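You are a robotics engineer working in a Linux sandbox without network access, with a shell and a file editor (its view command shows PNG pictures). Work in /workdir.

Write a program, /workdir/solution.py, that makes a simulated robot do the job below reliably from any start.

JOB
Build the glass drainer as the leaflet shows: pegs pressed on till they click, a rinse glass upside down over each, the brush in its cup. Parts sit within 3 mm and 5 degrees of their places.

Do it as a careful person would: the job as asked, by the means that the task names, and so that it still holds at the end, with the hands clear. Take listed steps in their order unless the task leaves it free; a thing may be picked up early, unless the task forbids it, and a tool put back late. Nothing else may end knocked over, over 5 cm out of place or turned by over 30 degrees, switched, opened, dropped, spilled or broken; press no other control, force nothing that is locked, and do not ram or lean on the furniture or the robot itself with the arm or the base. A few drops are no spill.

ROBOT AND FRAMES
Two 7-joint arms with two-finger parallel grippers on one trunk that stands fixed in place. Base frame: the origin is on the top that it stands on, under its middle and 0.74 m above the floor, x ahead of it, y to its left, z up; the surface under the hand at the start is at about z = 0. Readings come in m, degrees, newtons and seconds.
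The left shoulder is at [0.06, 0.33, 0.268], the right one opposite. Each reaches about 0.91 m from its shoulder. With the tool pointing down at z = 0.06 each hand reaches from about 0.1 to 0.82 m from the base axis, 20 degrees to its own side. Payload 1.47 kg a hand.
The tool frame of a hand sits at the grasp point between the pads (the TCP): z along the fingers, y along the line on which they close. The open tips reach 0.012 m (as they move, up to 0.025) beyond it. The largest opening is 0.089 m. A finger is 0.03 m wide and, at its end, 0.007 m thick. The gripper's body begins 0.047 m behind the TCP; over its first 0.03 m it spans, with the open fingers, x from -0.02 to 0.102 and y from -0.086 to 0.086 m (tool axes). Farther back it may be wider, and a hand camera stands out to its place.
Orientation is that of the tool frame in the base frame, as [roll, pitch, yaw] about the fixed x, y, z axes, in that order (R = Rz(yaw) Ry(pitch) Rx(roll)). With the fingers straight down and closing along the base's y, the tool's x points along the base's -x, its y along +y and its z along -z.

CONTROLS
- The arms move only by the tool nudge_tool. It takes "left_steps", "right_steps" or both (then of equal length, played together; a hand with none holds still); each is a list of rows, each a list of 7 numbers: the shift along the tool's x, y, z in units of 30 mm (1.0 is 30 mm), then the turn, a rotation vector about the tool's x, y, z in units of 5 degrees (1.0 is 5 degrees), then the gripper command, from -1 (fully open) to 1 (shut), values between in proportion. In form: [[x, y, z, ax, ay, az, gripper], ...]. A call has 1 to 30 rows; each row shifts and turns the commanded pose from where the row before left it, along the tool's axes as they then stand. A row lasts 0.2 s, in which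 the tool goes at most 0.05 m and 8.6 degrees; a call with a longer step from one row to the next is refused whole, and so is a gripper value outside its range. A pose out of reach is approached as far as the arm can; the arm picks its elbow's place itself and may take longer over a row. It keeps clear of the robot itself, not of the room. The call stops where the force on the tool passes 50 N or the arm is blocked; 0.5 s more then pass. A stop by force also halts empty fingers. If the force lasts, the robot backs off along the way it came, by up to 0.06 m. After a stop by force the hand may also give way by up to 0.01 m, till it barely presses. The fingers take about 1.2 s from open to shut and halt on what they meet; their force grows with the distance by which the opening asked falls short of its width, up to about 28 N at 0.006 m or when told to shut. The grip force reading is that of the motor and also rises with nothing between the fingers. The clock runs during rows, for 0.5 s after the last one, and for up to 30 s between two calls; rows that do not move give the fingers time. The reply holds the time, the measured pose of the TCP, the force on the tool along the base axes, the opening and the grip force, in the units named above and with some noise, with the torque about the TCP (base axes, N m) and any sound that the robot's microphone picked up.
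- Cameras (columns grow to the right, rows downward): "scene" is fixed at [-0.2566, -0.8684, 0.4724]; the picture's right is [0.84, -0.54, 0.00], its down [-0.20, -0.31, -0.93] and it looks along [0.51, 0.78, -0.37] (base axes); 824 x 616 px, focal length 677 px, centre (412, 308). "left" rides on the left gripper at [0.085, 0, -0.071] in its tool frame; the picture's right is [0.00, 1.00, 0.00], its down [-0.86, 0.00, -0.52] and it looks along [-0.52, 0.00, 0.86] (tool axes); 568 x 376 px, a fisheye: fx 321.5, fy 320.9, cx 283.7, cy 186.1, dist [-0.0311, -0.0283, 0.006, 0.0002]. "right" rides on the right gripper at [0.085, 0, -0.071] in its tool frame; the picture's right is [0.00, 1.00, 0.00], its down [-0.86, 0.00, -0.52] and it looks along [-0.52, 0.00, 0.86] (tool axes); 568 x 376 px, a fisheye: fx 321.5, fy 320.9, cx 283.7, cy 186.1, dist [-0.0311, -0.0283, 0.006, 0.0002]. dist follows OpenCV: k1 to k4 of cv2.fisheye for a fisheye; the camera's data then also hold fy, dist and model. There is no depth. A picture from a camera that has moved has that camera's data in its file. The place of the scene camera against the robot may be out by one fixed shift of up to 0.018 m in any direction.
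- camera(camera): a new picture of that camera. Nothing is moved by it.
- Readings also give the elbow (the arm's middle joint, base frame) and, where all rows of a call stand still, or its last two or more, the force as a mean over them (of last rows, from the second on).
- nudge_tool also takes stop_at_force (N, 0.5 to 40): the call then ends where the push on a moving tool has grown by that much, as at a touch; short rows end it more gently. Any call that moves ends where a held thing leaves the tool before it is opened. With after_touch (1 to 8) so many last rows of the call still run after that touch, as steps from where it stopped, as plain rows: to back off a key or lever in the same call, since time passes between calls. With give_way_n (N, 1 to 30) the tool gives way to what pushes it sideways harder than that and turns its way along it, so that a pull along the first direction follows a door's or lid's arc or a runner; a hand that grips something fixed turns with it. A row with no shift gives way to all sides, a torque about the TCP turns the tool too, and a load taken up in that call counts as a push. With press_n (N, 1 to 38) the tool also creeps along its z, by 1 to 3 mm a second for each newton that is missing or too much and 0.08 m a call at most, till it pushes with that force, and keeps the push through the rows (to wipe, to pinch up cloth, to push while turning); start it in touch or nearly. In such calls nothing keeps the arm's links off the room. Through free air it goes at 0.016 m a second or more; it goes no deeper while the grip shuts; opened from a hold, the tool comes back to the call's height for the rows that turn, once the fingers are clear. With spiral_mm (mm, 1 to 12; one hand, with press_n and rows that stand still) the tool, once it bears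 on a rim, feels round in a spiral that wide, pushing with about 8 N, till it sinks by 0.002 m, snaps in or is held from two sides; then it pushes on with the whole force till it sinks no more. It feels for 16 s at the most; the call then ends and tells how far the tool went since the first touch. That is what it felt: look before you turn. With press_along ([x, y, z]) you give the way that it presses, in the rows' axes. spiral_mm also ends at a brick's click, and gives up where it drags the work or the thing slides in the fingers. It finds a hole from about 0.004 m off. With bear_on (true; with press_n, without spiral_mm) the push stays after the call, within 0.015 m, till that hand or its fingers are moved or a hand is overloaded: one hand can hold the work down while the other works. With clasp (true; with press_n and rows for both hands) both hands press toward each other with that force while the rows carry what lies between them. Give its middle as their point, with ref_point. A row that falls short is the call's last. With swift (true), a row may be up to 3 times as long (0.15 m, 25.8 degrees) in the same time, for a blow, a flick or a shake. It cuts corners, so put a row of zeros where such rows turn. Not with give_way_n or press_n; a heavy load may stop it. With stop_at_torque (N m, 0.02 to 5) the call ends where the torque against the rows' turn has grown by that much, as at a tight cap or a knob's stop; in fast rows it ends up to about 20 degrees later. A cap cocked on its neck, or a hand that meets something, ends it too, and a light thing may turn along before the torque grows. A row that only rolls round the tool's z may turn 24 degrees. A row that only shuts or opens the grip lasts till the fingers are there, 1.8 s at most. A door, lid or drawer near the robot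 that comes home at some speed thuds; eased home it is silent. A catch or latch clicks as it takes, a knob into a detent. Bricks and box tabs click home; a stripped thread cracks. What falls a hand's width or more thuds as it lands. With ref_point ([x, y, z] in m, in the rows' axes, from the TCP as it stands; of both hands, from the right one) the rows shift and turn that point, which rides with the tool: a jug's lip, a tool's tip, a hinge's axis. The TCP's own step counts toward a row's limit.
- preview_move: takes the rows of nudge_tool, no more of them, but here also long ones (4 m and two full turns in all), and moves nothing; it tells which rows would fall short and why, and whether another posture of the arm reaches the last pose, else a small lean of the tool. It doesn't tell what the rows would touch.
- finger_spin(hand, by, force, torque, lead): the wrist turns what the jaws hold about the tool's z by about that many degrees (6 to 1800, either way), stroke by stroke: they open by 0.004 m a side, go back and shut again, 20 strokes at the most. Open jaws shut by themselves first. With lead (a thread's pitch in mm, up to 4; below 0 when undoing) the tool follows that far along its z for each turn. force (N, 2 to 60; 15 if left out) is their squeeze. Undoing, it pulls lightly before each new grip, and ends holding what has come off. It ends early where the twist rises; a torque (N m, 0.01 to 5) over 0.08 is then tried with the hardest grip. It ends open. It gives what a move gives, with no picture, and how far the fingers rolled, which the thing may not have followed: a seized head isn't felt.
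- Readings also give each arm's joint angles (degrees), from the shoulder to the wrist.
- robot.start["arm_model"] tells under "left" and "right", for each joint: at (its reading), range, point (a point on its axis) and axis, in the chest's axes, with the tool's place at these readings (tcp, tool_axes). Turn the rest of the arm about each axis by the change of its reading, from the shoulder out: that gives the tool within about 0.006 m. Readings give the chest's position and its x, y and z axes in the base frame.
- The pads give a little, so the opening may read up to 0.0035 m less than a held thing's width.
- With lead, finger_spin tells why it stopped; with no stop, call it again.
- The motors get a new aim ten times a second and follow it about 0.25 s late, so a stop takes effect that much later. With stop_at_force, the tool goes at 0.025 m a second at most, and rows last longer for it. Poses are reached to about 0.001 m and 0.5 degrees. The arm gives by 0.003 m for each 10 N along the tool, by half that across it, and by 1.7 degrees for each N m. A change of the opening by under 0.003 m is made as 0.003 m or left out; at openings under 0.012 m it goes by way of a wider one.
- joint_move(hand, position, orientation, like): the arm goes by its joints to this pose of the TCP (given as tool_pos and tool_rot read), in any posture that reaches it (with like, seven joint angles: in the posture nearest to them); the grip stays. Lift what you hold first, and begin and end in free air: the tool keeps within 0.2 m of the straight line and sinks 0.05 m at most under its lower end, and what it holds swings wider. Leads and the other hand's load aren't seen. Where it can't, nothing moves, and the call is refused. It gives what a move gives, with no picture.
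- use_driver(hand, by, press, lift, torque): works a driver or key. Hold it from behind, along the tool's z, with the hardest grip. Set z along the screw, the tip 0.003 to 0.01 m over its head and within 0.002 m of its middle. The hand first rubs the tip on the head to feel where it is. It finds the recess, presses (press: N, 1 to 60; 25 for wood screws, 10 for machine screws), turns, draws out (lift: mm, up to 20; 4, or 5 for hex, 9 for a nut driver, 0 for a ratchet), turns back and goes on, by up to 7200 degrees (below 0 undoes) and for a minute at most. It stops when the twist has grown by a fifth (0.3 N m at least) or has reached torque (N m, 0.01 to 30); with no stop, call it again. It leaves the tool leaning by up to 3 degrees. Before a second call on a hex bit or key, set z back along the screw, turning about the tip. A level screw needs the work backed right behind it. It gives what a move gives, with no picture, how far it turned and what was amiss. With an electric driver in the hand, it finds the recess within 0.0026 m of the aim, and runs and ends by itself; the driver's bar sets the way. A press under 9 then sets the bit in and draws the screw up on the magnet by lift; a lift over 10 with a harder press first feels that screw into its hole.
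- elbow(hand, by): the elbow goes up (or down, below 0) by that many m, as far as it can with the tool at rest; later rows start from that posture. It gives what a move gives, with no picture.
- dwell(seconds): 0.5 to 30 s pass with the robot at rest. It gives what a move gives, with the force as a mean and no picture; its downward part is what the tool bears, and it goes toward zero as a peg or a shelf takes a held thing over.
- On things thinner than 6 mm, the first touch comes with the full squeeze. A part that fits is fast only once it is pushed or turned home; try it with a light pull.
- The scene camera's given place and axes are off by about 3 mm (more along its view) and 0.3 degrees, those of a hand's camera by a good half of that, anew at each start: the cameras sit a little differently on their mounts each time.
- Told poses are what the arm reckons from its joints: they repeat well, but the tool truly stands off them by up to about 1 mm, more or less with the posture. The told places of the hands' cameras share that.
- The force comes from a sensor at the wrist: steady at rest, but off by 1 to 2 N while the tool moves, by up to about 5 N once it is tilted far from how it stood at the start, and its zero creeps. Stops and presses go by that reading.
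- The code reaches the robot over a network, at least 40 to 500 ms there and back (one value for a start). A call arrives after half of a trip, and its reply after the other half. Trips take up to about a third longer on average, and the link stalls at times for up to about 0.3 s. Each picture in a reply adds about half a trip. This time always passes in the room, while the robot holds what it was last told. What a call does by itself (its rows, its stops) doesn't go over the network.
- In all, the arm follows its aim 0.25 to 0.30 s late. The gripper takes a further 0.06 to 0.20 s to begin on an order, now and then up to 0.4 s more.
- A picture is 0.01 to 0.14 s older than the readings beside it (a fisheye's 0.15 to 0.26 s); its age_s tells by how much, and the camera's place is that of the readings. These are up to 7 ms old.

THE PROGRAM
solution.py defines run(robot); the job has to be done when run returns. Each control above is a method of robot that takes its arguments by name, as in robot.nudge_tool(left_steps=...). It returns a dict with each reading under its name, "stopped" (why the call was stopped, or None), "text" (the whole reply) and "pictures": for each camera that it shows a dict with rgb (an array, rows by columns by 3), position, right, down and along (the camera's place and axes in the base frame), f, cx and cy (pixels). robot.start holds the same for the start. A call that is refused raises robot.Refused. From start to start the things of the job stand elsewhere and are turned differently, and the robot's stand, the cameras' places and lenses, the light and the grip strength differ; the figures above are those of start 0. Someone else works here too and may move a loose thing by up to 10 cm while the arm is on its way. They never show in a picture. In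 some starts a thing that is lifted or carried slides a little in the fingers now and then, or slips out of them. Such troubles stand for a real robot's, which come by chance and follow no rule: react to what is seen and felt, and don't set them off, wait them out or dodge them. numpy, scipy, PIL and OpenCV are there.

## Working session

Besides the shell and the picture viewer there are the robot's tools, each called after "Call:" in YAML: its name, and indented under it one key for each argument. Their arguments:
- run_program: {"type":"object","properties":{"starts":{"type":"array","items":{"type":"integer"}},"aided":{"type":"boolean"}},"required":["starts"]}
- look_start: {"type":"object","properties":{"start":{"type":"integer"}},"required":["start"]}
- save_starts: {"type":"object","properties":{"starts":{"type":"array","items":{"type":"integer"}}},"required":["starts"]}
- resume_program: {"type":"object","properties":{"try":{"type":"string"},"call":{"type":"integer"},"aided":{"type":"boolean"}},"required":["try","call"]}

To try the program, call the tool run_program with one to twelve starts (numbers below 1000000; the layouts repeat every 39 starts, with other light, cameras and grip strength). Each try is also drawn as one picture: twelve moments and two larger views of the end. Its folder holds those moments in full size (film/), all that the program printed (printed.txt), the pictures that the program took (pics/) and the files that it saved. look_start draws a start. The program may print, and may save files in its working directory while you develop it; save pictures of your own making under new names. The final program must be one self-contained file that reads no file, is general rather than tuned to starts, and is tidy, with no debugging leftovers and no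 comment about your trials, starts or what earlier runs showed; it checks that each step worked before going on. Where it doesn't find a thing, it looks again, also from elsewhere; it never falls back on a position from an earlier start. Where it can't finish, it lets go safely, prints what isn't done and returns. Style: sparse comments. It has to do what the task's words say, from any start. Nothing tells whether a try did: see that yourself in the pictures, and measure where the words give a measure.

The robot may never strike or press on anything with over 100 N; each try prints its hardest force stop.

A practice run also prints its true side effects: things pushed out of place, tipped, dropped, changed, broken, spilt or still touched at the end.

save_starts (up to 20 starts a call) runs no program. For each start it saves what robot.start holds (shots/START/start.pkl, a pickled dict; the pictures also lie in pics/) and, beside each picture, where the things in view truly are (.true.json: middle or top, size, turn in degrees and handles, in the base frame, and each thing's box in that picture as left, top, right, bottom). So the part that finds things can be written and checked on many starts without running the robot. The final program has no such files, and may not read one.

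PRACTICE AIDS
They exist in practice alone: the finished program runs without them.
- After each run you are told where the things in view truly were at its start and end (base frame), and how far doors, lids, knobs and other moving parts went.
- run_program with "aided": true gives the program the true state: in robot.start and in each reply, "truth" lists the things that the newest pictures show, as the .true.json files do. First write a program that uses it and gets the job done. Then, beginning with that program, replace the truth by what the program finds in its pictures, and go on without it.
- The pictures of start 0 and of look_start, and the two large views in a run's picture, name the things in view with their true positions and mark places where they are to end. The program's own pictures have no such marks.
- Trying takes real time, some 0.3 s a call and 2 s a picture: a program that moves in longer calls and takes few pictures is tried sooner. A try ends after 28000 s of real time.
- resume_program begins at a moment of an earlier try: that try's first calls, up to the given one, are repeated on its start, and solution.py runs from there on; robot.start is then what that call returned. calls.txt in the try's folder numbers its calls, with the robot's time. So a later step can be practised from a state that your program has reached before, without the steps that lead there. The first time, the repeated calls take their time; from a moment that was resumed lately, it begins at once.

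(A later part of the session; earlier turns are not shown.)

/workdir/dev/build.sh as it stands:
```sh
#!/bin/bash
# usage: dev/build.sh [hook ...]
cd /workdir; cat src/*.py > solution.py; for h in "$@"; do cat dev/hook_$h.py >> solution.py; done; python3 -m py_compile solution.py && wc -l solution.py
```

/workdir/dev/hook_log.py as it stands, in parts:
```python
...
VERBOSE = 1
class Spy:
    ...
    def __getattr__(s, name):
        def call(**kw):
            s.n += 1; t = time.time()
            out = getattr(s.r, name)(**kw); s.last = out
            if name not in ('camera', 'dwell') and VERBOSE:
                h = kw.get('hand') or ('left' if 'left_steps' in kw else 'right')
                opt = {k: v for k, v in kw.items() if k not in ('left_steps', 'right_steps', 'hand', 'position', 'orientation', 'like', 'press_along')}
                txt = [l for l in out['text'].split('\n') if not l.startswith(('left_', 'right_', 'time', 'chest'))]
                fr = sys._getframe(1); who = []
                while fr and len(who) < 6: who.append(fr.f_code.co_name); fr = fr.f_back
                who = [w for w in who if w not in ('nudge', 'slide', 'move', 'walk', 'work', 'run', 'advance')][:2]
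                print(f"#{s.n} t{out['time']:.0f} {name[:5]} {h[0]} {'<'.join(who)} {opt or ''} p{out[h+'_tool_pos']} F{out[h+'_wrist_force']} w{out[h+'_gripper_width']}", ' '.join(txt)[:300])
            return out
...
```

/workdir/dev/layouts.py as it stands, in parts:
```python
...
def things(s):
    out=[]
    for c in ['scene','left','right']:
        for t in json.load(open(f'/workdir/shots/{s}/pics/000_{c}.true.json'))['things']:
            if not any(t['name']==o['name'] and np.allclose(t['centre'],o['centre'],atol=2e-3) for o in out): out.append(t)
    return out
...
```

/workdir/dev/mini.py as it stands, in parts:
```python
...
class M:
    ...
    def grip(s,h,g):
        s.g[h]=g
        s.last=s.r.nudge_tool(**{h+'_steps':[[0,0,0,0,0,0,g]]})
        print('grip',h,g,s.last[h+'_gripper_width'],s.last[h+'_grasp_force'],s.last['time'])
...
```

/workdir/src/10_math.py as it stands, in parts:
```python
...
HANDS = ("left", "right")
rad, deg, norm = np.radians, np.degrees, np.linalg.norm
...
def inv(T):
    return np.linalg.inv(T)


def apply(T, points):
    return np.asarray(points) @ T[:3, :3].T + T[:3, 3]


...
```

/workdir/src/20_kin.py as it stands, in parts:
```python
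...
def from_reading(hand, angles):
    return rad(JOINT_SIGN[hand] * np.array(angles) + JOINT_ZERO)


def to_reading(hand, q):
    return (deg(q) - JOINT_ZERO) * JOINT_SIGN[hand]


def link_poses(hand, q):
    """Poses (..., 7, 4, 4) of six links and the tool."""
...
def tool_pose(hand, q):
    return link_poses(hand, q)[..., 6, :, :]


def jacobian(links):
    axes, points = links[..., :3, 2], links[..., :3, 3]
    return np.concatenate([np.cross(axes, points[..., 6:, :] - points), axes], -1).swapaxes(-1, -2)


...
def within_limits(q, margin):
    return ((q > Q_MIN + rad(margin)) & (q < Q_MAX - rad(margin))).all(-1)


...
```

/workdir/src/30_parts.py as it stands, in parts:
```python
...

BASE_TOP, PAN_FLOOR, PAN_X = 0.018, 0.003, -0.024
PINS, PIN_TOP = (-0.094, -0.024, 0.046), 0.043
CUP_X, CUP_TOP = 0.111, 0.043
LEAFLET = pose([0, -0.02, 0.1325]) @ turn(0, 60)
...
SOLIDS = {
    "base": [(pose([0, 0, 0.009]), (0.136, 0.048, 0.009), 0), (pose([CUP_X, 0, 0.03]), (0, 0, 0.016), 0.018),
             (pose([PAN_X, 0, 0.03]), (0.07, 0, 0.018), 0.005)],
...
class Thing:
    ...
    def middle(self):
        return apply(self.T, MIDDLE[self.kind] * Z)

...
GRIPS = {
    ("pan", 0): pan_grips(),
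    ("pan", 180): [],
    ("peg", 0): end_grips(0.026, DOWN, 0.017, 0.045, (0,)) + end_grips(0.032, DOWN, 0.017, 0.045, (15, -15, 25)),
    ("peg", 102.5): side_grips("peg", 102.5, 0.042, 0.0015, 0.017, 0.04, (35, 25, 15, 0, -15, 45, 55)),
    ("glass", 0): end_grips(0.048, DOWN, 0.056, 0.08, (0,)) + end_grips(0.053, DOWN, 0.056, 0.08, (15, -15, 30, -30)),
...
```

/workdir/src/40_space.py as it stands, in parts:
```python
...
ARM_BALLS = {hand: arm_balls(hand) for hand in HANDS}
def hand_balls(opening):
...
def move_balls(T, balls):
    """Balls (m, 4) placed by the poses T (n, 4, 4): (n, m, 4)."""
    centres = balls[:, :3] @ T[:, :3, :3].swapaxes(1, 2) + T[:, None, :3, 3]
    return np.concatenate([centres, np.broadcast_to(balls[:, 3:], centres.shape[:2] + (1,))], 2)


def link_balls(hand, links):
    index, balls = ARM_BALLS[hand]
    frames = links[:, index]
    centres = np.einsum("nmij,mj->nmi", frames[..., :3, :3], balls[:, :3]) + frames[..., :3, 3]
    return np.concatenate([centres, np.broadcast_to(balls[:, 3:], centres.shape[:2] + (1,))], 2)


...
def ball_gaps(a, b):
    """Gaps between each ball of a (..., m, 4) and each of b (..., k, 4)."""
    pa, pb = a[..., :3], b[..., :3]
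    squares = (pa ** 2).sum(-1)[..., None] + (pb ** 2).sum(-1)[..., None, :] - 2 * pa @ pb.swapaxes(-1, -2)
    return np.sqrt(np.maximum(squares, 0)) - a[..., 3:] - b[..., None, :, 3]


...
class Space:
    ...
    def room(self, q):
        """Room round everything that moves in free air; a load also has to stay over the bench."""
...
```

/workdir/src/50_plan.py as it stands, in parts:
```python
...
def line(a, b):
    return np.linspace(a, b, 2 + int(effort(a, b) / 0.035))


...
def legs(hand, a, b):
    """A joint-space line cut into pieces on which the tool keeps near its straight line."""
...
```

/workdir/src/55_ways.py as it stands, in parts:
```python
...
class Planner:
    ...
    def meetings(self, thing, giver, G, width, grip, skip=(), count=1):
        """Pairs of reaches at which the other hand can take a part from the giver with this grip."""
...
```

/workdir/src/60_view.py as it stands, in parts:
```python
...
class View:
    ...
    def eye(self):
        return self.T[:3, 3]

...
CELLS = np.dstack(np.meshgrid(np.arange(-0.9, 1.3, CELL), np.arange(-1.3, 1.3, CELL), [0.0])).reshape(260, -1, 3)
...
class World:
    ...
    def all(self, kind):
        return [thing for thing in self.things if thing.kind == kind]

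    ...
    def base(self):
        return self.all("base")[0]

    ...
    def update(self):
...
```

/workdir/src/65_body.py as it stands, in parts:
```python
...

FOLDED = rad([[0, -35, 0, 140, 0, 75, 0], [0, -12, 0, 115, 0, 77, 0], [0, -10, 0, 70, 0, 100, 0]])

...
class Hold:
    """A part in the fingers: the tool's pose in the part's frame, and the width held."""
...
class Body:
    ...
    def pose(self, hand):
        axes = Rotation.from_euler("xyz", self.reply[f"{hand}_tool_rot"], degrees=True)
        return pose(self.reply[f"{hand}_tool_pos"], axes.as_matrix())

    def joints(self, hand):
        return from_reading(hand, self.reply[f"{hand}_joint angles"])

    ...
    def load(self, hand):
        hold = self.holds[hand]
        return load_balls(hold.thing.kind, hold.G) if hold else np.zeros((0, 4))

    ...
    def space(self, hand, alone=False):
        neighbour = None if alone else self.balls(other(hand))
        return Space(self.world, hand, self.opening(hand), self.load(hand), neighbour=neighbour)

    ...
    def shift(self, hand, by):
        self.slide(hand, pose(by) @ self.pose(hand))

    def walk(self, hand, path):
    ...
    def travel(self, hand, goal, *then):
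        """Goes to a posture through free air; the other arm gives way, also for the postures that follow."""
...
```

View /workdir/runs/007_start2/film.png

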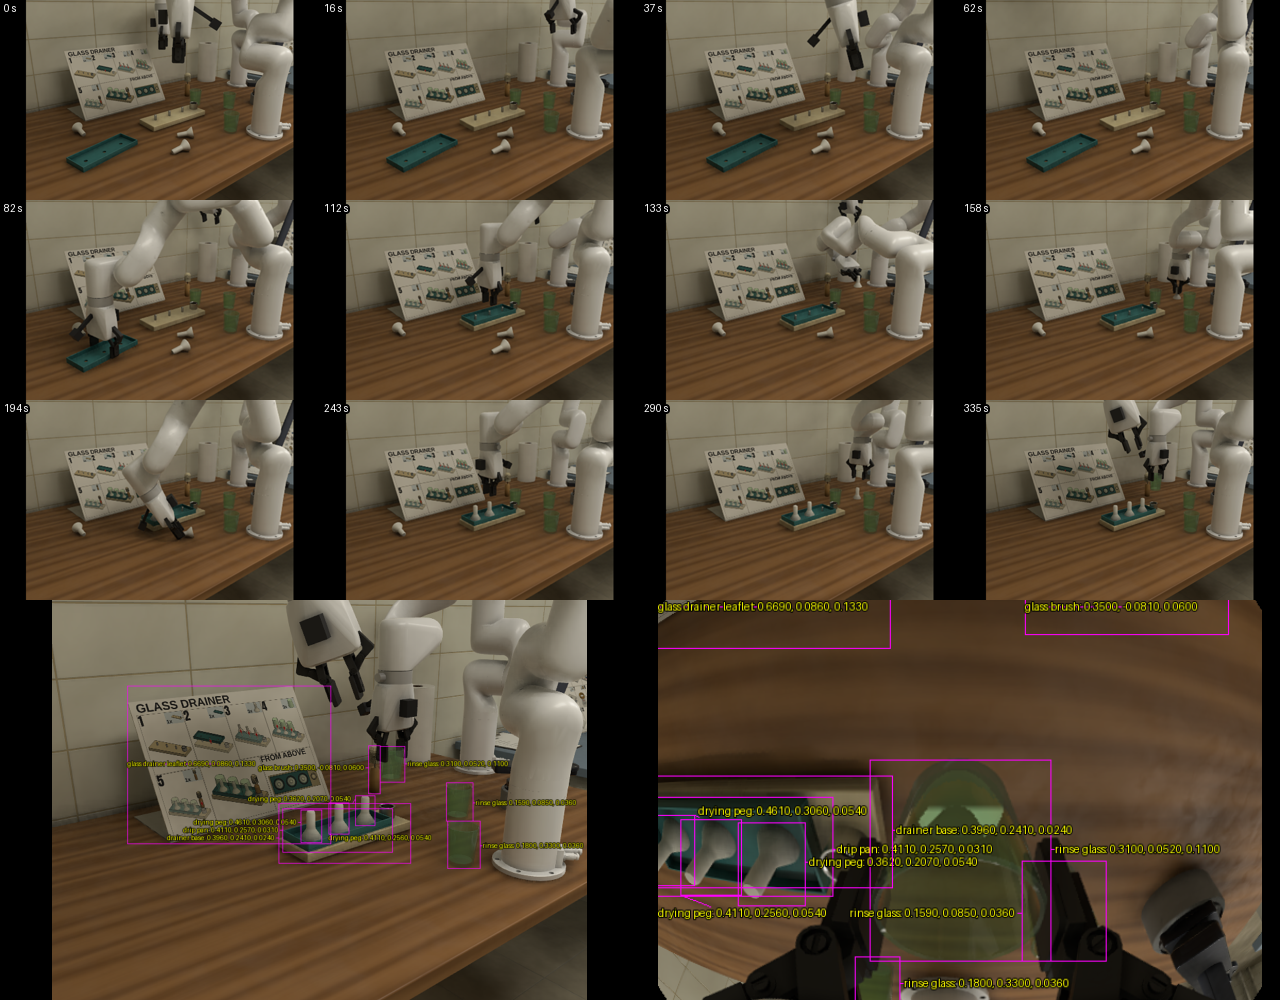

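```bash
cd /workdir; python3 - <<'E'
import re
s=open('src/65_body.py').read()
s=s.replace("FOLDED = rad([[0, -35, 0, 140, 0, 75, 0], [0, -12, 0, 115, 0, 77, 0], [0, -10, 0, 70, 0, 100, 0]])","FOLDED = rad([[0, -40, 0, 40, 0, 80, 0], [0, -15, 0, 60, 0, 75, 0], [0, -20, 0, 95, 0, 110, 0]])")
open('src/65_body.py','w').write(s)
s=open('src/30_parts.py').read()
s=s.replace("BASE_TOP, PAN_FLOOR, PAN_X = 0.018, 0.003, -0.024","BASE_TOP, PAN_FLOOR, PAN_X = 0.022, 0.0035, -0.022").replace("PINS, PIN_TOP = (-0.094, -0.024, 0.046), 0.043","PINS, PIN_TOP = (-0.092, -0.022, 0.048), 0.046").replace("CUP_X, CUP_TOP = 0.111, 0.043","CUP_X, CUP_TOP = 0.112, 0.048")
s=s.replace("(pose([0, 0, 0.009]), (0.136, 0.048, 0.009), 0), (pose([CUP_X, 0, 0.03]), (0, 0, 0.016), 0.018)","(pose([0, 0, 0.011]), (0.136, 0.048, 0.011), 0), (pose([CUP_X, 0, 0.03]), (0, 0, 0.018), 0.018)")
open('src/30_parts.py','w').write(s)
s=open('dev/hook_log.py').read()
s=s.replace('''            out = getattr(s.r, name)(**kw); s.last = out
''','''            try: out = getattr(s.r, name)(**kw)
            except s.Refused as e:
                print(f'#{s.n} REFUSED', e, {k: np.round(v, 3).tolist() if k != 'hand' else v for k, v in kw.items() if 'steps' not in k}, [s.last.get(h + '_joint angles') for h in HANDS]); raise
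            s.last = out if name != 'camera' else {**s.last, **out}
''')
s=s.replace('''if not l.startswith(('left_', 'right_', 'time', 'chest'))]''','''if not l.startswith(('left_', 'right_', 'time', 'chest')) and 'joints allow' not in l]
                txt = [l.split(';')[0].replace('the force on the tool changed by as much as was asked', 'touch') for l in txt]''')
open('dev/hook_log.py','w').write(s)
E
cat > dev/hook_x.py <<'E'

def MAIN(job):
    b=job.body; w=job.world
    L=pickle.load(open('/workdir/runs/007_start2/log.pkl','rb'))
    for k,T,seat in L[-1]['things']:
        t=Thing(k,T); t.seat=seat; w.things.append(t)
    g=min(w.all('glass'),key=lambda t:norm(t.middle[:2]-(.309,.052))); w.things.remove(g)
    Lc=apply(inv(w.base.T),CELLS); w.wood=1.0*((abs(Lc[...,0])<.7)&(Lc[...,1]>-.4)&(Lc[...,1]<.45)&(np.hypot(Lc[...,0]-.58,Lc[...,1]-.36)>.07)); w.update()
    b.asked={'left':.03,'right':0.0}; grip=GRIPS['glass',0][0]; b.holds['right']=Hold(g,grip.T,.056)
    ms=job.planner.meetings(g,'right',grip.T,.056,GRIPS['glass',180][0],count=8)
    for give,take in ms:
        q0=b.joints('right')
        print('from',np.round(to_reading('right',q0)),'to',np.round(to_reading('right',give.q)),give.T[:3,3].round(3))
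        try: b.travel('right',give.q); print('ok room',b.space('right').room(line(q0,give.q)).min())
        except Mishap as e: print(e,'room',b.space('right').room(line(q0,give.q)).min())
E
dev/build.sh log true x;  cat /tmp/off_*.txt | sort -n | tail -n +21
```

```text
1332 solution.py
26 86s pa:l0(2.2) pe:l24>67(3.7) pe:l0(2.2) pe:l15>15(4.1) pe:r35>67(3.6) pe:r0(2.5) pe:l0>0(3.9) pe:l24>67(3.8) pe:l0(2.2) gl:r0H0(0.0) gl:l0H0(0.0) gl:r0H0(0.6) br:r0(0.0)
27 70s pa:l14(3.7) pe:l35>67(4.0) pe:r14(2.8) pe:r35>67(3.6) pe:r0(1.1) pe:l14>69(6.8) pe:r14(2.7) gl:l0H14(1.5) gl:l0H0(0.0) gl:l14H0(0.8) br:r0(0.0)
28 56s pa:l0(0.2) pe:r35>49(4.6) pe:l0(2.2) pe:l35>49(5.3) pe:l0(2.6) pe:l15>15(5.0) pe:r14>69(4.2) pe:l0(2.3) gl:l0H0(0.0) gl:r0H0(0.0) gl:l0H0(0.1) br:r0(0.0)
29 50s pa:l0(0.8) pe:l14>69(3.3) pe:r0(1.2) pe:r24>67(3.6) pe:r0(1.6) pe:l0>0(3.2) pe:l14>69(3.1) pe:r0(1.2) gl:r0H0(0.0) gl:r0H0(0.0) gl:r0H14(1.5) br:r0(0.0)
30 61s pa:l0(0.3) pe:l24>67(2.9) pe:l0(1.1) pe:r35>49(4.9) pe:l0(1.8) pe:l0>0(3.1) pe:l35>67(2.7) pe:l0(1.6) gl:r0H0(0.0) gl:l0H0(0.0) gl:r14H0(1.1) br:r0(0.0)
31 59s pa:l0(0.0) pe:l35>67(3.2) pe:l0(2.2) pe:l24>67(4.1) pe:l0(2.6) pe:l0>0(4.5) pe:l14>69(4.3) pe:l0(2.2) gl:r0H0(0.0) gl:l0H0(0.0) gl:r0H0(0.0) br:r0(0.0)
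32 38s pa:l0(0.1) pe:l24>67(2.8) pe:l0(1.2) pe:l24>67(2.8) pe:l0(1.2) pe:l24>67(2.8) pe:l0(1.1) gl:r0H0(0.0) gl:l0H0(0.4) gl:r14H0(0.8) br:r0(0.0)
33 63s pa:l0(0.2) pe:l24>67(2.9) pe:l0(1.2) pe:r14>69(4.4) pe:r0(1.1) pe:l0>0(2.7) pe:l24>67(2.7) pe:l0(1.1) gl:r0H0(0.0) gl:l0H0(0.0) gl:r0H0(0.0) br:r0(0.0)
34 57s pa:l0(0.0) pe:r24>67(3.6) pe:l0(2.2) pe:r35>49(5.7) pe:l0(2.6) pe:r15>15(4.0) pe:l35>67(3.4) pe:l0(2.2) gl:l0H0(0.0) gl:l0H0(0.0) gl:r0H0(0.1) br:r0(0.0)
35 71s pa:l0(0.1) pe:l35>67(3.5) pe:l0(2.2) pe:l24>67(4.2) pe:l0(2.6) pe:l0>0(3.5) pe:l35>67(3.1) pe:l0(2.2) gl:r0H0(0.0) gl:l0H0(0.0) gl:r0H0(0.0) br:l0(0.1)
36 47s pa:l0(1.3) pe:l24>67(2.8) pe:l0(1.2) pe:l14>69(3.3) pe:r0(1.1) pe:l14>69(3.7) pe:l0(1.1) gl:r0H0(0.0) gl:l0H0(0.0) gl:r0H0(0.7) br:r0(0.0)
37 45s pa:l0(0.1) pe:l24>67(2.8) pe:l0(1.2) pe:r14>69(3.5) pe:l0(1.2) pe:l35>49(4.0) pe:r0(1.1) gl:r0H0(0.1) gl:l0H0(0.0) gl:r14H0(0.8) br:r0(0.0)
38 47s pa:l0(1.0) pe:l24>67(2.8) pe:l0(1.1) pe:l24>67(2.9) pe:l0(1.3) pe:l15>15(4.3) pe:r24>67(3.7) pe:l0(2.0) gl:r0H0(0.4) gl:l0H0(0.0) gl:l14H0(1.0) br:r0(0.0)
```

Call:
resume_program:
  try: "007_start2"
  call: 189
  aided: true

```text
refused: call: 1 to 188 in that try
```

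View /workdir/runs/007_start2/world.png

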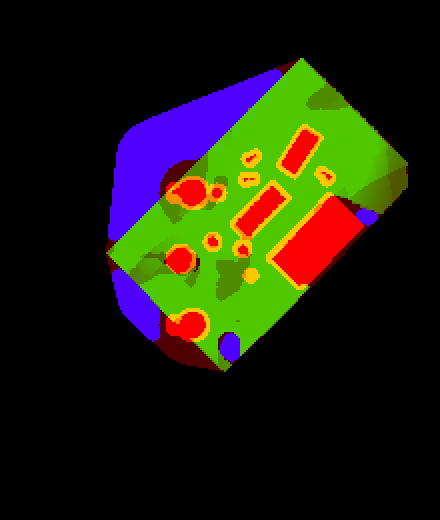

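Call:
resume_program:
  try: "007_start2"
  call: 188
  aided: true

```text
start 2: the program ran to its end; ended at 346 s after 6 calls; force stops 0; side effects: dr glass1 is still touched; picture: runs/008_start2/film.png
truly, at the start (base frame, m): drip pan middle [0.592, 0.537, 0.009], turned -123.0 degrees; rinse glass middle [0.18, 0.33, 0.036], turned 147.0 degrees; rinse glass middle [0.309, 0.052, 0.036], turned -145.0 degrees; rinse glass middle [0.159, 0.085, 0.036], turned -67.0 degrees; glass brush middle [0.35, -0.081, 0.06], turned -130.0 degrees; drying peg middle [0.719, 0.416, 0.014], turned 138.0 degrees; drying peg middle [0.357, 0.506, 0.014], turned 36.0 degrees; drying peg middle [0.344, 0.398, 0.014], turned 7.0 degrees; glass drainer leaflet middle [0.669, 0.086, 0.133], turned -134.0 degrees; drainer base middle [0.396, 0.241, 0.024], turned -135.0 degrees
truly, at the end (base frame, m): drip pan middle [0.412, 0.256, 0.031], turned -135.0 degrees; rinse glass middle [0.18, 0.33, 0.036], turned 147.0 degrees; rinse glass middle [0.396, 0.162, 0.239], turned -173.0 degrees; rinse glass middle [0.159, 0.085, 0.036], turned -67.0 degrees; glass brush middle [0.35, -0.081, 0.06], turned -130.0 degrees; drying peg middle [0.362, 0.207, 0.054], turned -72.0 degrees; drying peg middle [0.461, 0.306, 0.054], turned -74.0 degrees; drying peg middle [0.411, 0.256, 0.054], turned -69.0 degrees; drainer base middle [0.396, 0.241, 0.024], turned -135.0 degrees; glass drainer leaflet middle [0.669, 0.086, 0.133], turned -134.0 degrees
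from [ 55.   4.   2. 128.   0.  49. 102.] to [ 18.  32.  13. 144. -42. -73. 130.] [0.398 0.072 0.192]
#1 t341 joint r travel<MAIN  p[0.4337, 0.0996, 0.1116] F[0.8, 0.6, -0.7] w0.0556 
#2 t343 joint r travel<MAIN  p[0.3972, 0.0724, 0.1921] F[1.5, 0.8, -1.1] w0.0556 
the right arm did not get there (None) room 0.030062815219163895
from [-17.  45.  50. 148. -40. -58. 107.] to [  28.   19.   -5.  142.  -51.  -61. -106.] [0.436 0.049 0.222]
#3 REFUSED it found no way there; nothing moved {'hand': 'right', 'position': [0.436, 0.049, 0.342], 'orientation': [111.015, 30.738, 169.695], 'like': [26.056, 2.04, -5.44, 134.164, -70.688, -48.575, -79.036]} [[-8.5, -10.1, -1.5, 110.1, 0.0, 99.8, -108.1], [-17.1, 44.8, 49.8, 147.9, -39.9, -58.1, 107.2]]
the right arm refused a move (it found no way there; nothing moved) room -0.000898955136537552
from [-17.  45.  50. 148. -40. -58. 107.] to [ 83. -17.   7. 137. 114. -44. 154.] [0.264 0.033 0.324]
#4 REFUSED it found no way there; nothing moved {'hand': 'right', 'position': [0.264, 0.033, 0.324], 'orientation': [130.936, 26.916, 147.928], 'like': [82.967, -17.011, 7.202, 136.88, 114.302, -43.677, 154.0]} [[-8.5, -10.1, -1.5, 110.1, 0.0, 99.8, -108.1], [-17.1, 44.8, 49.8, 147.9, -39.9, -58.1, 107.2]]
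the right arm refused a move (it found no way there; nothing moved) room -0.000898955136537552
from [-17.  45.  50. 148. -40. -58. 107.] to [ 40.  23.  -7. 134. -52. -63. 134.] [0.389 0.131 0.247]
#5 t345 joint r travel<MAIN  p[0.3926, 0.0968, 0.1657] F[1.3, 0.2, -1.2] w0.0556 
#6 t346 joint r travel<MAIN  p[0.3885, 0.1308, 0.2474] F[1.2, 0.4, -0.9] w0.0556 
ok room -0.000898955136537552
calls 6 pictures 0 wall 16 cpu 2
```

```bash
cd /workdir; cat > dev/hook_x.py <<'E'

def MAIN(job):
    global VERBOSE; VERBOSE=0
    b=job.body; w=job.world
    L=pickle.load(open('/workdir/runs/007_start2/log.pkl','rb'))
    for k,T,seat in L[10]['things']: w.things.append(Thing(k,T))
    Lc=apply(inv(w.base.T),CELLS); w.wood=1.0*((abs(Lc[...,0])<.7)&(Lc[...,1]>-.4)&(Lc[...,1]<.45)&(np.hypot(Lc[...,0]-.58,Lc[...,1]-.36)>.07)); w.update()
    for h in HANDS: b.shift(h,(.42-b.pose(h)[2,3])*Z)
    b.walk('left',[from_reading('left',[-70,-20,0,120,0,80,-100])])
    rng=np.random.default_rng(1); h='right'; out=[]
    sp=b.space(h)
    for it in range(70):
        q0=b.joints(h)
        q=rng.uniform(rad([-20,-45,-50,25,-120,-85,-160]),rad([100,45,50,120,120,130,160]),(3000,7))
        if it%2: q=q0+np.clip(q-q0,-.5,.5)
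        T=tool_pose(h,q); q=q[(T[:,2,3]>.3)&(T[:,2,3]<.6)&(T[:,2,2]<.4)&within_limits(q,10)][:300]
        for g in q[sp.room(q)>.08]:
            if len(legs(h,q0,g))==1 and sp.room(line(q0,g)).min()>min(.06,sp.room(q0[None])[0]-.003): break
        else: print('none'); continue
        t0=b.reply['time']
        try: b.walk(h,[g]); r='ok'
        except Mishap as e: r=str(e)[14:30]
        out.append((q0,g,b.joints(h),r,b.reply['time']-t0))
    pickle.dump(out,open('jm.pkl','wb'))
E
dev/build.sh log true x
```

```text
1341 solution.py
```

Call:
run_program:
  starts: [2]
  aided: true

```text
start 2: the program ran to its end; ended at 180 s after 72 calls; force stops 0; side effects: none; picture: runs/009_start2/film.png
truly, at the start (base frame, m): drip pan middle [0.592, 0.537, 0.009], turned -123.0 degrees; rinse glass middle [0.18, 0.33, 0.036], turned 147.0 degrees; rinse glass middle [0.309, 0.052, 0.036], turned -145.0 degrees; rinse glass middle [0.159, 0.085, 0.036], turned -67.0 degrees; glass brush middle [0.35, -0.081, 0.06], turned -130.0 degrees; drying peg middle [0.719, 0.416, 0.014], turned 138.0 degrees; drying peg middle [0.357, 0.506, 0.014], turned 36.0 degrees; drying peg middle [0.344, 0.398, 0.014], turned 7.0 degrees; glass drainer leaflet middle [0.669, 0.086, 0.133], turned -134.0 degrees; drainer base middle [0.396, 0.241, 0.024], turned -135.0 degrees
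truly, at the end (base frame, m): drip pan middle [0.592, 0.537, 0.009], turned -123.0 degrees; rinse glass middle [0.18, 0.33, 0.036], turned 147.0 degrees; rinse glass middle [0.309, 0.052, 0.036], turned -145.0 degrees; rinse glass middle [0.159, 0.085, 0.036], turned -67.0 degrees; glass brush middle [0.35, -0.081, 0.06], turned -130.0 degrees; drying peg middle [0.719, 0.416, 0.014], turned 138.0 degrees; drying peg middle [0.357, 0.506, 0.014], turned 36.0 degrees; drying peg middle [0.344, 0.398, 0.014], turned 7.0 degrees; drainer base middle [0.396, 0.241, 0.024], turned -135.0 degrees; glass drainer leaflet middle [0.669, 0.086, 0.133], turned -134.0 degrees
none
none
calls 72 pictures 0 wall 203 cpu 5
```

```bash
cd /workdir; cat > /tmp/jm.py <<'E'
import pickle,sys
exec(''.join(open(f).read() for f in ['src/10_math.py','src/20_kin.py']))
np.set_printoptions(linewidth=200,suppress=True)
h='right'
st=pickle.load(open('shots/2/start.pkl','rb')); print([j['range'] for j in st['arm_model']['right']['joints']] if 'joints' in st['arm_model']['right'] else st['arm_model']['right'])
for q0,g,q,r,t in pickle.load(open('runs/009_start2/jm.pkl','rb')):
    n=np.linalg.svd(jacobian(link_poses(h,g)))[2][-1]; d=q-g
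    el=link_poses(h,np.array([g,q]))[:,3,:3,3]
    if n@(q0-g)<0:n=-n
    print(deg(g).round().astype(int),'dev %5.1f'%deg(n@d),'start %4.0f'%deg(n@(q0-g)),'elb %2.0f dz %3.0f'%(1000*norm(el[1]-el[0]),1000*(el[1]-el[0])[2]),'max %3.0f t %.1f'%(deg(abs(q0-g).max()),t),r if r!='ok' else '')
E
python3 /tmp/jm.py
```

```text
{'at': [32.36, 11.79, 10.23, 95.39, -2.18, 73.01, -137.04], 'range': [[-175.0, 175.0], [-116.0, 118.0], [-175.0, 175.0], [-3.0, 181.0], [-175.0, 175.0], [-95.0, 178.0], [-175.0, 175.0]], 'point': [[0.06, -0.33, 0.0], [0.06, -0.33, 0.0], [0.1106, -0.298, 0.2869], [0.1483, -0.263, 0.2763], [0.4064, -0.0263, 0.2503], [0.4064, -0.0263, 0.2503], [0.4619, 0.0256, 0.1533]], 'axis': [[0.0, 0.0, 1.0], [-0.5352, 0.8447, 0.0], [0.1726, 0.1093, 0.9789], [-0.6736, 0.7382, 0.0363], [0.6993, 0.6524, -0.2921], [-0.6822, 0.7312, -0.0001], [0.0002, 0.0, -1.0]], 'slides': [False, False, False, False, False, False, False], 'tcp': [0.462, 0.0256, 0.0035], 'tool_axes': [[-1.0, -0.0009, -0.0002], [-0.0009, 1.0, 0.0], [0.0002, 0.0, -1.0]]}
[ 26  35  16 112 -35   5 -42] dev   0.7 start   61 elb  1 dz   1 max  95 t 2.8 
[ 49  32  -9  83  -6 -24 -46] dev  -0.6 start    1 elb  1 dz  -0 max  29 t 1.6 
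[ 45   6  -3  61 -35   5 -43] dev   0.8 start   15 elb  0 dz   0 max  29 t 1.5 
[ 37  -5   2  79  53  79 153] dev   8.1 start   13 elb  2 dz   0 max 195 t 4.8 
[ 38   1   3  88  64  51 125] dev   7.4 start    9 elb  1 dz   0 max  29 t 1.4 
[ 39  10  13 113 -20  71 121] dev   3.5 start   31 elb  1 dz  -0 max  85 t 2.6 
[ 44  17  14  84 -48  42 149] dev   1.9 start    8 elb  2 dz   0 max  29 t 1.5 
[ 16 -25  34  91  21  89 -30] dev   2.5 start  120 elb  4 dz   1 max 179 t 4.3 
[ 25  -6  15  71  48  60 -58] dev   7.1 start   15 elb  3 dz  -0 max  29 t 1.6 
[ 56  33 -32 104 106  68 -40] dev   5.8 start   85 elb  7 dz   1 max  58 t 2.1 
[ 39  12   1  88 104  41 -33] dev  -2.5 start   34 elb  2 dz   0 max  29 t 1.4 
[ 24  34  34 115  72  34 144] dev   0.6 start   63 elb  1 dz   1 max 177 t 4.4 
[ 38   5   5 102  57  63 146] dev   0.7 start   30 elb  1 dz   0 max  29 t 2.2 
[ 33   1  18  82 -34  66 -33] dev   9.4 start   12 elb  1 dz   0 max 179 t 5.2 
[ 42  20  -6 111  -6  53 -43] dev   2.6 start   27 elb  3 dz  -1 max  29 t 1.5 
[  7  -8  50  40  37 -44 -48] dev -71.2 start   49 elb 174 dz -71 max  97 t 2.8 did not get ther
[   4   19   35   86 -116   20  -16] dev   2.1 start   18 elb  2 dz  -1 max  97 t 3.0 
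[ 32  -9   8  57 -87  -9 -45] dev  -0.0 start   26 elb  1 dz  -0 max  29 t 1.7 
[ -5 -17  25  41 -84 -63 -41] dev  -2.1 start   50 elb  3 dz  -0 max  54 t 1.9 
[ 12  11  31  67 -55 -35 -18] dev   0.2 start    8 elb  1 dz  -0 max  29 t 1.5 
[  61   28  -11  106 -106  -38  146] dev   1.1 start    4 elb  1 dz   0 max 164 t 4.0 
[ 48  30   8 119 -77  -8 138] dev   5.5 start    1 elb  3 dz   2 max  29 t 1.5 
[ 35  16  17  91  92  36 142] dev   6.2 start   22 elb  5 dz  -0 max 163 t 4.2 
[  2 -12  44  62  62  54 143] dev   2.1 start   35 elb  2 dz   0 max  29 t 1.5 
[  30   -2   16   75 -112   -5  -16] dev   8.8 start   38 elb  1 dz  -0 max 174 t 4.2 
[ -4 -23  48  47 -84  23 -44] dev   2.2 start   38 elb  4 dz   1 max  29 t 1.6 
[  4   3  32  81  23  19 -20] dev  -0.6 start   25 elb  1 dz  -0 max 107 t 2.9 
[ 33  15  44 101  -5  32 -49] dev  -4.3 start    0 elb  3 dz  -1 max  29 t 1.5 
[ 58  21  -1  84  97  43 142] dev   4.7 start   79 elb  5 dz  -0 max 189 t 4.6 
[ 26  -7   8  56  67  71 130] dev   0.1 start   26 elb  0 dz   0 max  29 t 1.5 
[ 32  -8  10  89  34 115 140] dev   3.0 start    3 elb  1 dz  -0 max  45 t 1.7 
[ 21  21  17 108  45  87 154] dev   1.4 start   13 elb  1 dz   0 max  29 t 1.6 
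[ 39  25  20  86  59 -18 144] dev  -3.0 start   18 elb  3 dz  -1 max 105 t 3.0 
[ 51   9  -7  58  31 -48 121] dev   3.8 start   27 elb  2 dz  -0 max  29 t 1.4 
[ 45   3 -17  77 -84  12 -41] dev   0.3 start    1 elb  1 dz  -0 max 161 t 4.2 
[ 49  18 -13  98 -56  40 -61] dev   3.3 start    6 elb  3 dz   0 max  29 t 1.6 
[ 25  41  37 116 -63  42 -58] dev   3.2 start   50 elb  3 dz   1 max  48 t 1.8 
[ 27  32  19 120 -32  29 -29] dev  -1.0 start   22 elb  2 dz   1 max  29 t 1.6 
[ 43  10  12  58  27 -23 130] dev   5.5 start   57 elb  2 dz  -0 max 160 t 4.0 
[ 12 -18  43  50   0   6 149] dev   5.7 start    7 elb  4 dz  -1 max  29 t 1.6 
[ -1 -29  47  52 -48 -28 -24] dev   7.9 start   70 elb 13 dz  -5 max 169 t 4.2 
[ 24  -2  21  48 -23  -2 -47] dev  -3.7 start   29 elb  1 dz   0 max  29 t 2.2 
[  2  12  36  85 -27  -5 136] dev  13.5 start  127 elb  5 dz   1 max 182 t 5.2 
[ 33   9   6  72   4  23 149] dev  -1.1 start   40 elb  1 dz   0 max  29 t 1.4 
[  5  28  43  71 -95 -48 -50] dev   2.6 start   42 elb  5 dz   2 max 199 t 4.8 
[ 35  44  12 100 -65 -44 -22] dev -52.2 start   49 elb 69 dz -11 max  29 t 2.2 did not get ther
[  9   8  29  63 -38 -61 -46] dev  -0.3 start   77 elb  1 dz   0 max  56 t 2.0 
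[ -5 -21  41  51 -66 -33 -17] dev   3.1 start   27 elb  4 dz   1 max  29 t 1.5 
[ -4   1  47  52 -19  -5 125] dev  16.1 start   37 elb  4 dz   0 max 143 t 3.6 
[ 34  15  10  80   0  24 126] dev  -0.8 start   38 elb  0 dz  -0 max  29 t 1.6 
[ 32  -8  42  61  70 -11 -60] dev  11.7 start  164 elb  2 dz   0 max 186 t 4.6 
[ 10  20  46  88  81  18 -24] dev   1.0 start   12 elb  1 dz  -0 max  29 t 1.6 
[ 38  19   7  80  77  47 -33] dev   1.7 start   51 elb  2 dz   0 max  39 t 1.6 
[  9  -9  34  80  59  75 -43] dev   2.1 start   41 elb  1 dz   0 max  29 t 1.5 
[ -2   0  40  52 115  45 -23] dev  15.7 start   14 elb  0 dz  -0 max  55 t 2.0 
[ 38  17  27  77  86  17 -52] dev   2.0 start    8 elb  2 dz  -0 max  29 t 1.4 
[ 31  19  29  93 -38  -1 -37] dev   2.8 start   94 elb  2 dz   1 max 124 t 3.3 
[ 36  -9   0  64 -65 -30 -27] dev   1.8 start   17 elb  2 dz  -0 max  29 t 2.3 
[ 10  13  28  76 -69 -34 151] dev  -0.6 start   10 elb  1 dz   0 max 177 t 5.2 
[ 38  -7   0  48 -41  -5 122] dev  -0.2 start    0 elb  1 dz  -0 max  29 t 1.4 
[ 29   1  21  57 -15  -3 -59] dev -11.7 start    8 elb  1 dz   0 max 182 t 4.4 
[ 14  19  42  86  -3 -20 -33] dev  -2.4 start    6 elb  2 dz  -0 max  29 t 1.4 
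[ 30  45  39 106  96  42 -56] dev   1.1 start   66 elb  2 dz  -1 max  99 t 2.9 
[ 27  17  11  98  67  42 -28] dev   1.8 start   11 elb  2 dz  -0 max  29 t 1.5 
[ 20  24  49  80  61 -19 -49] dev   0.4 start   34 elb  1 dz   0 max  61 t 2.1 
[ 33  -4  21  54  90 -11 -43] dev   4.2 start   27 elb  3 dz   0 max  29 t 1.4 
[ 21 -13  14  72 118  21 -44] dev   2.3 start    5 elb  2 dz   0 max  32 t 1.6 
[ 52  16  -3  75  89  49 -53] dev   0.7 start   30 elb  1 dz   0 max  29 t 1.4 
```

```bash
cd /workdir; cat > /tmp/jm.py <<'E'
import pickle,sys,glob
exec(''.join(open(f).read() for f in sorted(glob.glob('src/[1-4]*.py'))))
np.set_printoptions(linewidth=200,suppress=True)
h='right'; R=[]
D=pickle.load(open('runs/009_start2/jm.pkl','rb'))
fr=lambda a:from_reading(h,a)
D+=[(fr([55,4,2,128,0,49,102]),fr([18,32,13,144,-42,-73,130]),fr([-17.1, 44.8, 49.8, 147.9, -39.9, -58.1, 107.2]),'x',0),(fr([-17.1, 44.8, 49.8, 147.9, -39.9, -58.1, 107.2]),fr([26.056, 2.04, -5.44, 134.164, -70.688, -48.575, -79.036]),fr([0]*7),'ref',0),(fr([-17.1, 44.8, 49.8, 147.9, -39.9, -58.1, 107.2]),fr([82.967, -17.011, 7.202, 136.88, 114.302, -43.677, 154.0]),fr([0]*7),'ref',0)]
for q0,g,q,r,t in D:
    L=link_poses(h,g[None]); s=np.linalg.svd(jacobian(L[0]))[1][-1]
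    arm=link_balls(h,L)[0]; idx=ARM_BALLS[h][0]; tool=move_balls(L[:,6],hand_balls(.089))[0]
    p=tool_pose(h,np.linspace(q0,g,21))[:,:3,3]; bow=norm(p-np.linspace(p[0],p[-1],21),axis=1).max(); sink=min(p[0,2],p[-1,2])-p[:,2].min()
    R.append((g[5],'%s s %.3f self %.3f %.3f bow %.2f sink %.3f tcp %s %s'%(deg(g).round().astype(int),s,ball_gaps(arm[idx==4],tool).min(),ball_gaps(arm[idx<=3],tool).min(),bow,sink,p[-1].round(2),(r,deg(q).round().astype(int)) if r!='ok' else '')))
for _,l in sorted(R)[:20]: print(l)
E
python3 /tmp/jm.py
```

```text
[ 18  32  13  36 -42 -73 130] s 0.176 self 0.061 0.089 bow 0.10 sink 0.031 tcp [0.4  0.07 0.19] ('x', array([-17,  45,  50,  32, -40, -58, 107]))
[ -5 -17  25  41 -84 -63 -41] s 0.152 self 0.072 0.113 bow 0.01 sink 0.008 tcp [0.3  0.04 0.4 ] 
[  9   8  29  63 -38 -61 -46] s 0.167 self 0.071 0.115 bow 0.07 sink 0.000 tcp [0.43 0.12 0.57] 
[ 26   2  -5  46 -71 -49 -79] s 0.118 self 0.062 0.139 bow 0.06 sink 0.011 tcp [0.44 0.05 0.34] ('ref', array([  0,   0,   0, 180,   0,   0,   0]))
[ 51   9  -7  58  31 -48 121] s 0.135 self 0.068 0.142 bow 0.02 sink 0.000 tcp [0.59 0.02 0.46] 
[  5  28  43  71 -95 -48 -50] s 0.103 self 0.070 0.143 bow 0.11 sink 0.000 tcp [0.29 0.2  0.35] 
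[ 35  44  12 100 -65 -44 -22] s 0.080 self 0.069 0.153 bow 0.02 sink 0.000 tcp [0.44 0.31 0.36] ('did not get ther', array([ 59,  47, -27, 104, -53, -59,  -7]))
[  7  -8  50  40  37 -44 -48] s 0.082 self 0.071 0.151 bow 0.09 sink 0.000 tcp [0.46 0.06 0.43] ('did not get ther', array([-37, -44,  66,  36, -19, -36,  27]))
[ 83 -17   7  43 114 -44 154] s 0.118 self 0.070 0.153 bow 0.12 sink 0.028 tcp [0.26 0.03 0.32] ('ref', array([  0,   0,   0, 180,   0,   0,   0]))
[  61   28  -11  106 -106  -38  146] s 0.062 self 0.072 0.163 bow 0.02 sink 0.000 tcp [0.31 0.33 0.41] 
[ 12  11  31  67 -55 -35 -18] s 0.086 self 0.069 0.169 bow 0.02 sink 0.000 tcp [0.42 0.2  0.46] 
[ 10  13  28  76 -69 -34 151] s 0.074 self 0.071 0.170 bow 0.02 sink 0.000 tcp [0.46 0.18 0.48] 
[ -5 -21  41  51 -66 -33 -17] s 0.073 self 0.068 0.172 bow 0.03 sink 0.000 tcp [0.35 0.14 0.46] 
[ 36  -9   0  64 -65 -30 -27] s 0.064 self 0.071 0.176 bow 0.02 sink 0.000 tcp [0.41 0.13 0.56] 
[ -1 -29  47  52 -48 -28 -24] s 0.082 self 0.070 0.179 bow 0.04 sink 0.000 tcp [0.27 0.19 0.52] 
[ 49  32  -9  83  -6 -24 -46] s 0.120 self 0.071 0.184 bow 0.03 sink 0.000 tcp [0.63 0.2  0.35] 
[ 43  10  12  58  27 -23 130] s 0.063 self 0.071 0.184 bow 0.08 sink 0.000 tcp [0.5  0.16 0.35] 
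[ 14  19  42  86  -3 -20 -33] s 0.074 self 0.072 0.188 bow 0.03 sink 0.000 tcp [0.53 0.22 0.58] 
[ 20  24  49  80  61 -19 -49] s 0.042 self 0.071 0.188 bow 0.03 sink 0.000 tcp [0.5  0.23 0.37] 
[ 39  25  20  86  59 -18 144] s 0.038 self 0.073 0.189 bow 0.07 sink 0.000 tcp [0.58 0.2  0.38] 
```

```bash
cd /workdir; python3 - <<'E'
s=open('dev/hook_x.py').read()
s=s[:s.index("    rng=np")]+'''    D=pickle.load(open('/workdir/runs/009_start2/jm.pkl','rb')); h='right'
    def go(tag,g):
        T=tool_pose(h,g); t0=b.reply['time']
        try:
            b.reply=b.robot.joint_move(hand=h,position=T[:3,3].tolist(),orientation=Rotation.from_matrix(T[:3,:3]).as_euler('xyz',degrees=True).tolist(),like=to_reading(h,g).tolist())
            print(tag,deg(g).round().astype(int),deg(b.joints(h)-g).round().astype(int),'%.1f'%(b.reply['time']-t0),[l for l in b.reply['text'].split('\\n') if not l.startswith(('left_', 'right_', 'time', 'chest')) and 'joints allow' not in l])
        except b.robot.Refused: pass
    for q0,g,q,r,t in D:
        if r!='ok':
            go('A',q0); go('B',g); go('B again',g); go('A',q0)
            for s in (.5,.75,.9,1): go('part %g'%s,q0+s*(g-q0))
            for j in (5,6):
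                for d in (-15,15): go('vary',g+rad(d)*np.eye(7)[j])
'''
open('dev/hook_x.py','w').write(s)
E
dev/build.sh log true x
```

```text
1339 solution.py
```

Call:
run_program:
  starts: [2]
  aided: true

```text
start 2: the program ran to its end; ended at 48 s after 28 calls; force stops 0; side effects: none; picture: runs/010_start2/film.png
truly, at the start (base frame, m): drip pan middle [0.592, 0.537, 0.009], turned -123.0 degrees; rinse glass middle [0.18, 0.33, 0.036], turned 147.0 degrees; rinse glass middle [0.309, 0.052, 0.036], turned -145.0 degrees; rinse glass middle [0.159, 0.085, 0.036], turned -67.0 degrees; glass brush middle [0.35, -0.081, 0.06], turned -130.0 degrees; drying peg middle [0.719, 0.416, 0.014], turned 138.0 degrees; drying peg middle [0.357, 0.506, 0.014], turned 36.0 degrees; drying peg middle [0.344, 0.398, 0.014], turned 7.0 degrees; glass drainer leaflet middle [0.669, 0.086, 0.133], turned -134.0 degrees; drainer base middle [0.396, 0.241, 0.024], turned -135.0 degrees
truly, at the end (base frame, m): drip pan middle [0.592, 0.537, 0.009], turned -123.0 degrees; rinse glass middle [0.18, 0.33, 0.036], turned 147.0 degrees; rinse glass middle [0.309, 0.052, 0.036], turned -145.0 degrees; rinse glass middle [0.159, 0.085, 0.036], turned -67.0 degrees; glass brush middle [0.35, -0.081, 0.06], turned -130.0 degrees; drying peg middle [0.719, 0.416, 0.014], turned 138.0 degrees; drying peg middle [0.357, 0.506, 0.014], turned 36.0 degrees; drying peg middle [0.344, 0.398, 0.014], turned 7.0 degrees; drainer base middle [0.396, 0.241, 0.024], turned -135.0 degrees; glass drainer leaflet middle [0.669, 0.086, 0.133], turned -134.0 degrees
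A [ 40  21  -4 111  -6  54 -43] [-2  0  3  0 -1  0  1] 2.7 []
B [  7  -8  50  40  37 -44 -48] [-45 -37  17  -4 -55   7  74] 2.5 []
B again [  7  -8  50  40  37 -44 -48] [ 0  0  1  0  0 -1  0] 2.3 []
A [ 40  21  -4 111  -6  54 -43] [-2  0  2  0 -1  0  1] 2.8 []
part 0.5 [ 24   6  23  76  15   5 -45] [0 0 0 0 0 0 0] 1.7 []
part 0.75 [ 16  -1  36  58  26 -19 -46] [ 9  0 -9  0 -1  0  0] 1.3 []
part 0.9 [ 11  -5  44  47  33 -34 -47] [ 2  0 -2  0 -1  0  0] 1.2 []
part 1 [  7  -8  50  40  37 -44 -48] [0 0 0 0 0 0 0] 1.0 []
vary [  7  -8  50  40  37 -59 -48] [-1 -1  1  0  0  1  1] 1.1 []
vary [  7  -8  50  40  37 -29 -48] [ 1  0 -1  0  0 -1  0] 1.5 []
vary [  7  -8  50  40  37 -44 -63] [-3 -1  3  0  0  1  0] 1.1 []
vary [  7  -8  50  40  37 -44 -33] [ 2  0 -2  0  0  0  0] 1.4 []
A [  6  27  41  71 -94 -48 -50] [ 1  0 -1  0  1  0 -1] 3.4 []
B [ 35  44  12 100 -65 -44 -22] [ 24   3 -40   4  12 -14  15] 2.1 []
B again [ 35  44  12 100 -65 -44 -22] [ 0  0  1  0 -1  0  0] 1.7 []
A [  6  27  41  71 -94 -48 -50] [ 0 -1  0 -1  1  0 -1] 1.4 []
part 0.5 [ 21  36  27  85 -80 -46 -36] [0 0 0 0 0 0 1] 1.1 []
part 0.75 [ 28  40  20  92 -73 -45 -29] [ 0  0  0  0 -1  0  1] 1.0 []
part 0.9 [ 32  42  15  97 -68 -45 -25] [-1  0  1  0  0  0  0] 0.9 []
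part 1 [ 35  44  12 100 -65 -44 -22] [-1  0  1  0  0  0 -1] 0.9 []
vary [ 35  44  12 100 -65 -59 -22] [-1  0  1  0  0  1  0] 1.1 []
vary [ 35  44  12 100 -65 -29 -22] [-1  0  1  0  0  0 -1] 1.4 []
vary [ 35  44  12 100 -65 -44 -37] [ 0  0  0 -1  1  0 -1] 1.1 []
vary [ 35  44  12 100 -65 -44  -7] [-1  0  1 -1  0  0 -1] 1.5 []
calls 28 pictures 0 wall 60 cpu 1
```

```bash
cd /workdir; cat runs/010_start2/printed.txt | cut -c1-250
```

```text
A [ 40  21  -4 111  -6  54 -43] [-2  0  3  0 -1  0  1] 2.7 []
B [  7  -8  50  40  37 -44 -48] [-45 -37  17  -4 -55   7  74] 2.5 []
B again [  7  -8  50  40  37 -44 -48] [ 0  0  1  0  0 -1  0] 2.3 []
A [ 40  21  -4 111  -6  54 -43] [-2  0  2  0 -1  0  1] 2.8 []
part 0.5 [ 24   6  23  76  15   5 -45] [0 0 0 0 0 0 0] 1.7 []
part 0.75 [ 16  -1  36  58  26 -19 -46] [ 9  0 -9  0 -1  0  0] 1.3 []
part 0.9 [ 11  -5  44  47  33 -34 -47] [ 2  0 -2  0 -1  0  0] 1.2 []
part 1 [  7  -8  50  40  37 -44 -48] [0 0 0 0 0 0 0] 1.0 []
vary [  7  -8  50  40  37 -59 -48] [-1 -1  1  0  0  1  1] 1.1 []
vary [  7  -8  50  40  37 -29 -48] [ 1  0 -1  0  0 -1  0] 1.5 []
vary [  7  -8  50  40  37 -44 -63] [-3 -1  3  0  0  1  0] 1.1 []
vary [  7  -8  50  40  37 -44 -33] [ 2  0 -2  0  0  0  0] 1.4 []
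A [  6  27  41  71 -94 -48 -50] [ 1  0 -1  0  1  0 -1] 3.4 []
B [ 35  44  12 100 -65 -44 -22] [ 24   3 -40   4  12 -14  15] 2.1 []
B again [ 35  44  12 100 -65 -44 -22] [ 0  0  1  0 -1  0  0] 1.7 []
A [  6  27  41  71 -94 -48 -50] [ 0 -1  0 -1  1  0 -1] 1.4 []
part 0.5 [ 21  36  27  85 -80 -46 -36] [0 0 0 0 0 0 1] 1.1 []
part 0.75 [ 28  40  20  92 -73 -45 -29] [ 0  0  0  0 -1  0  1] 1.0 []
part 0.9 [ 32  42  15  97 -68 -45 -25] [-1  0  1  0  0  0  0] 0.9 []
part 1 [ 35  44  12 100 -65 -44 -22] [-1  0  1  0  0  0 -1] 0.9 []
vary [ 35  44  12 100 -65 -59 -22] [-1  0  1  0  0  1  0] 1.1 []
vary [ 35  44  12 100 -65 -29 -22] [-1  0  1  0  0  0 -1] 1.4 []
vary [ 35  44  12 100 -65 -44 -37] [ 0  0  0 -1  1  0 -1] 1.1 []
vary [ 35  44  12 100 -65 -44  -7] [-1  0  1 -1  0  0 -1] 1.5 []
calls 28 pictures 0 wall 60 cpu 1
```

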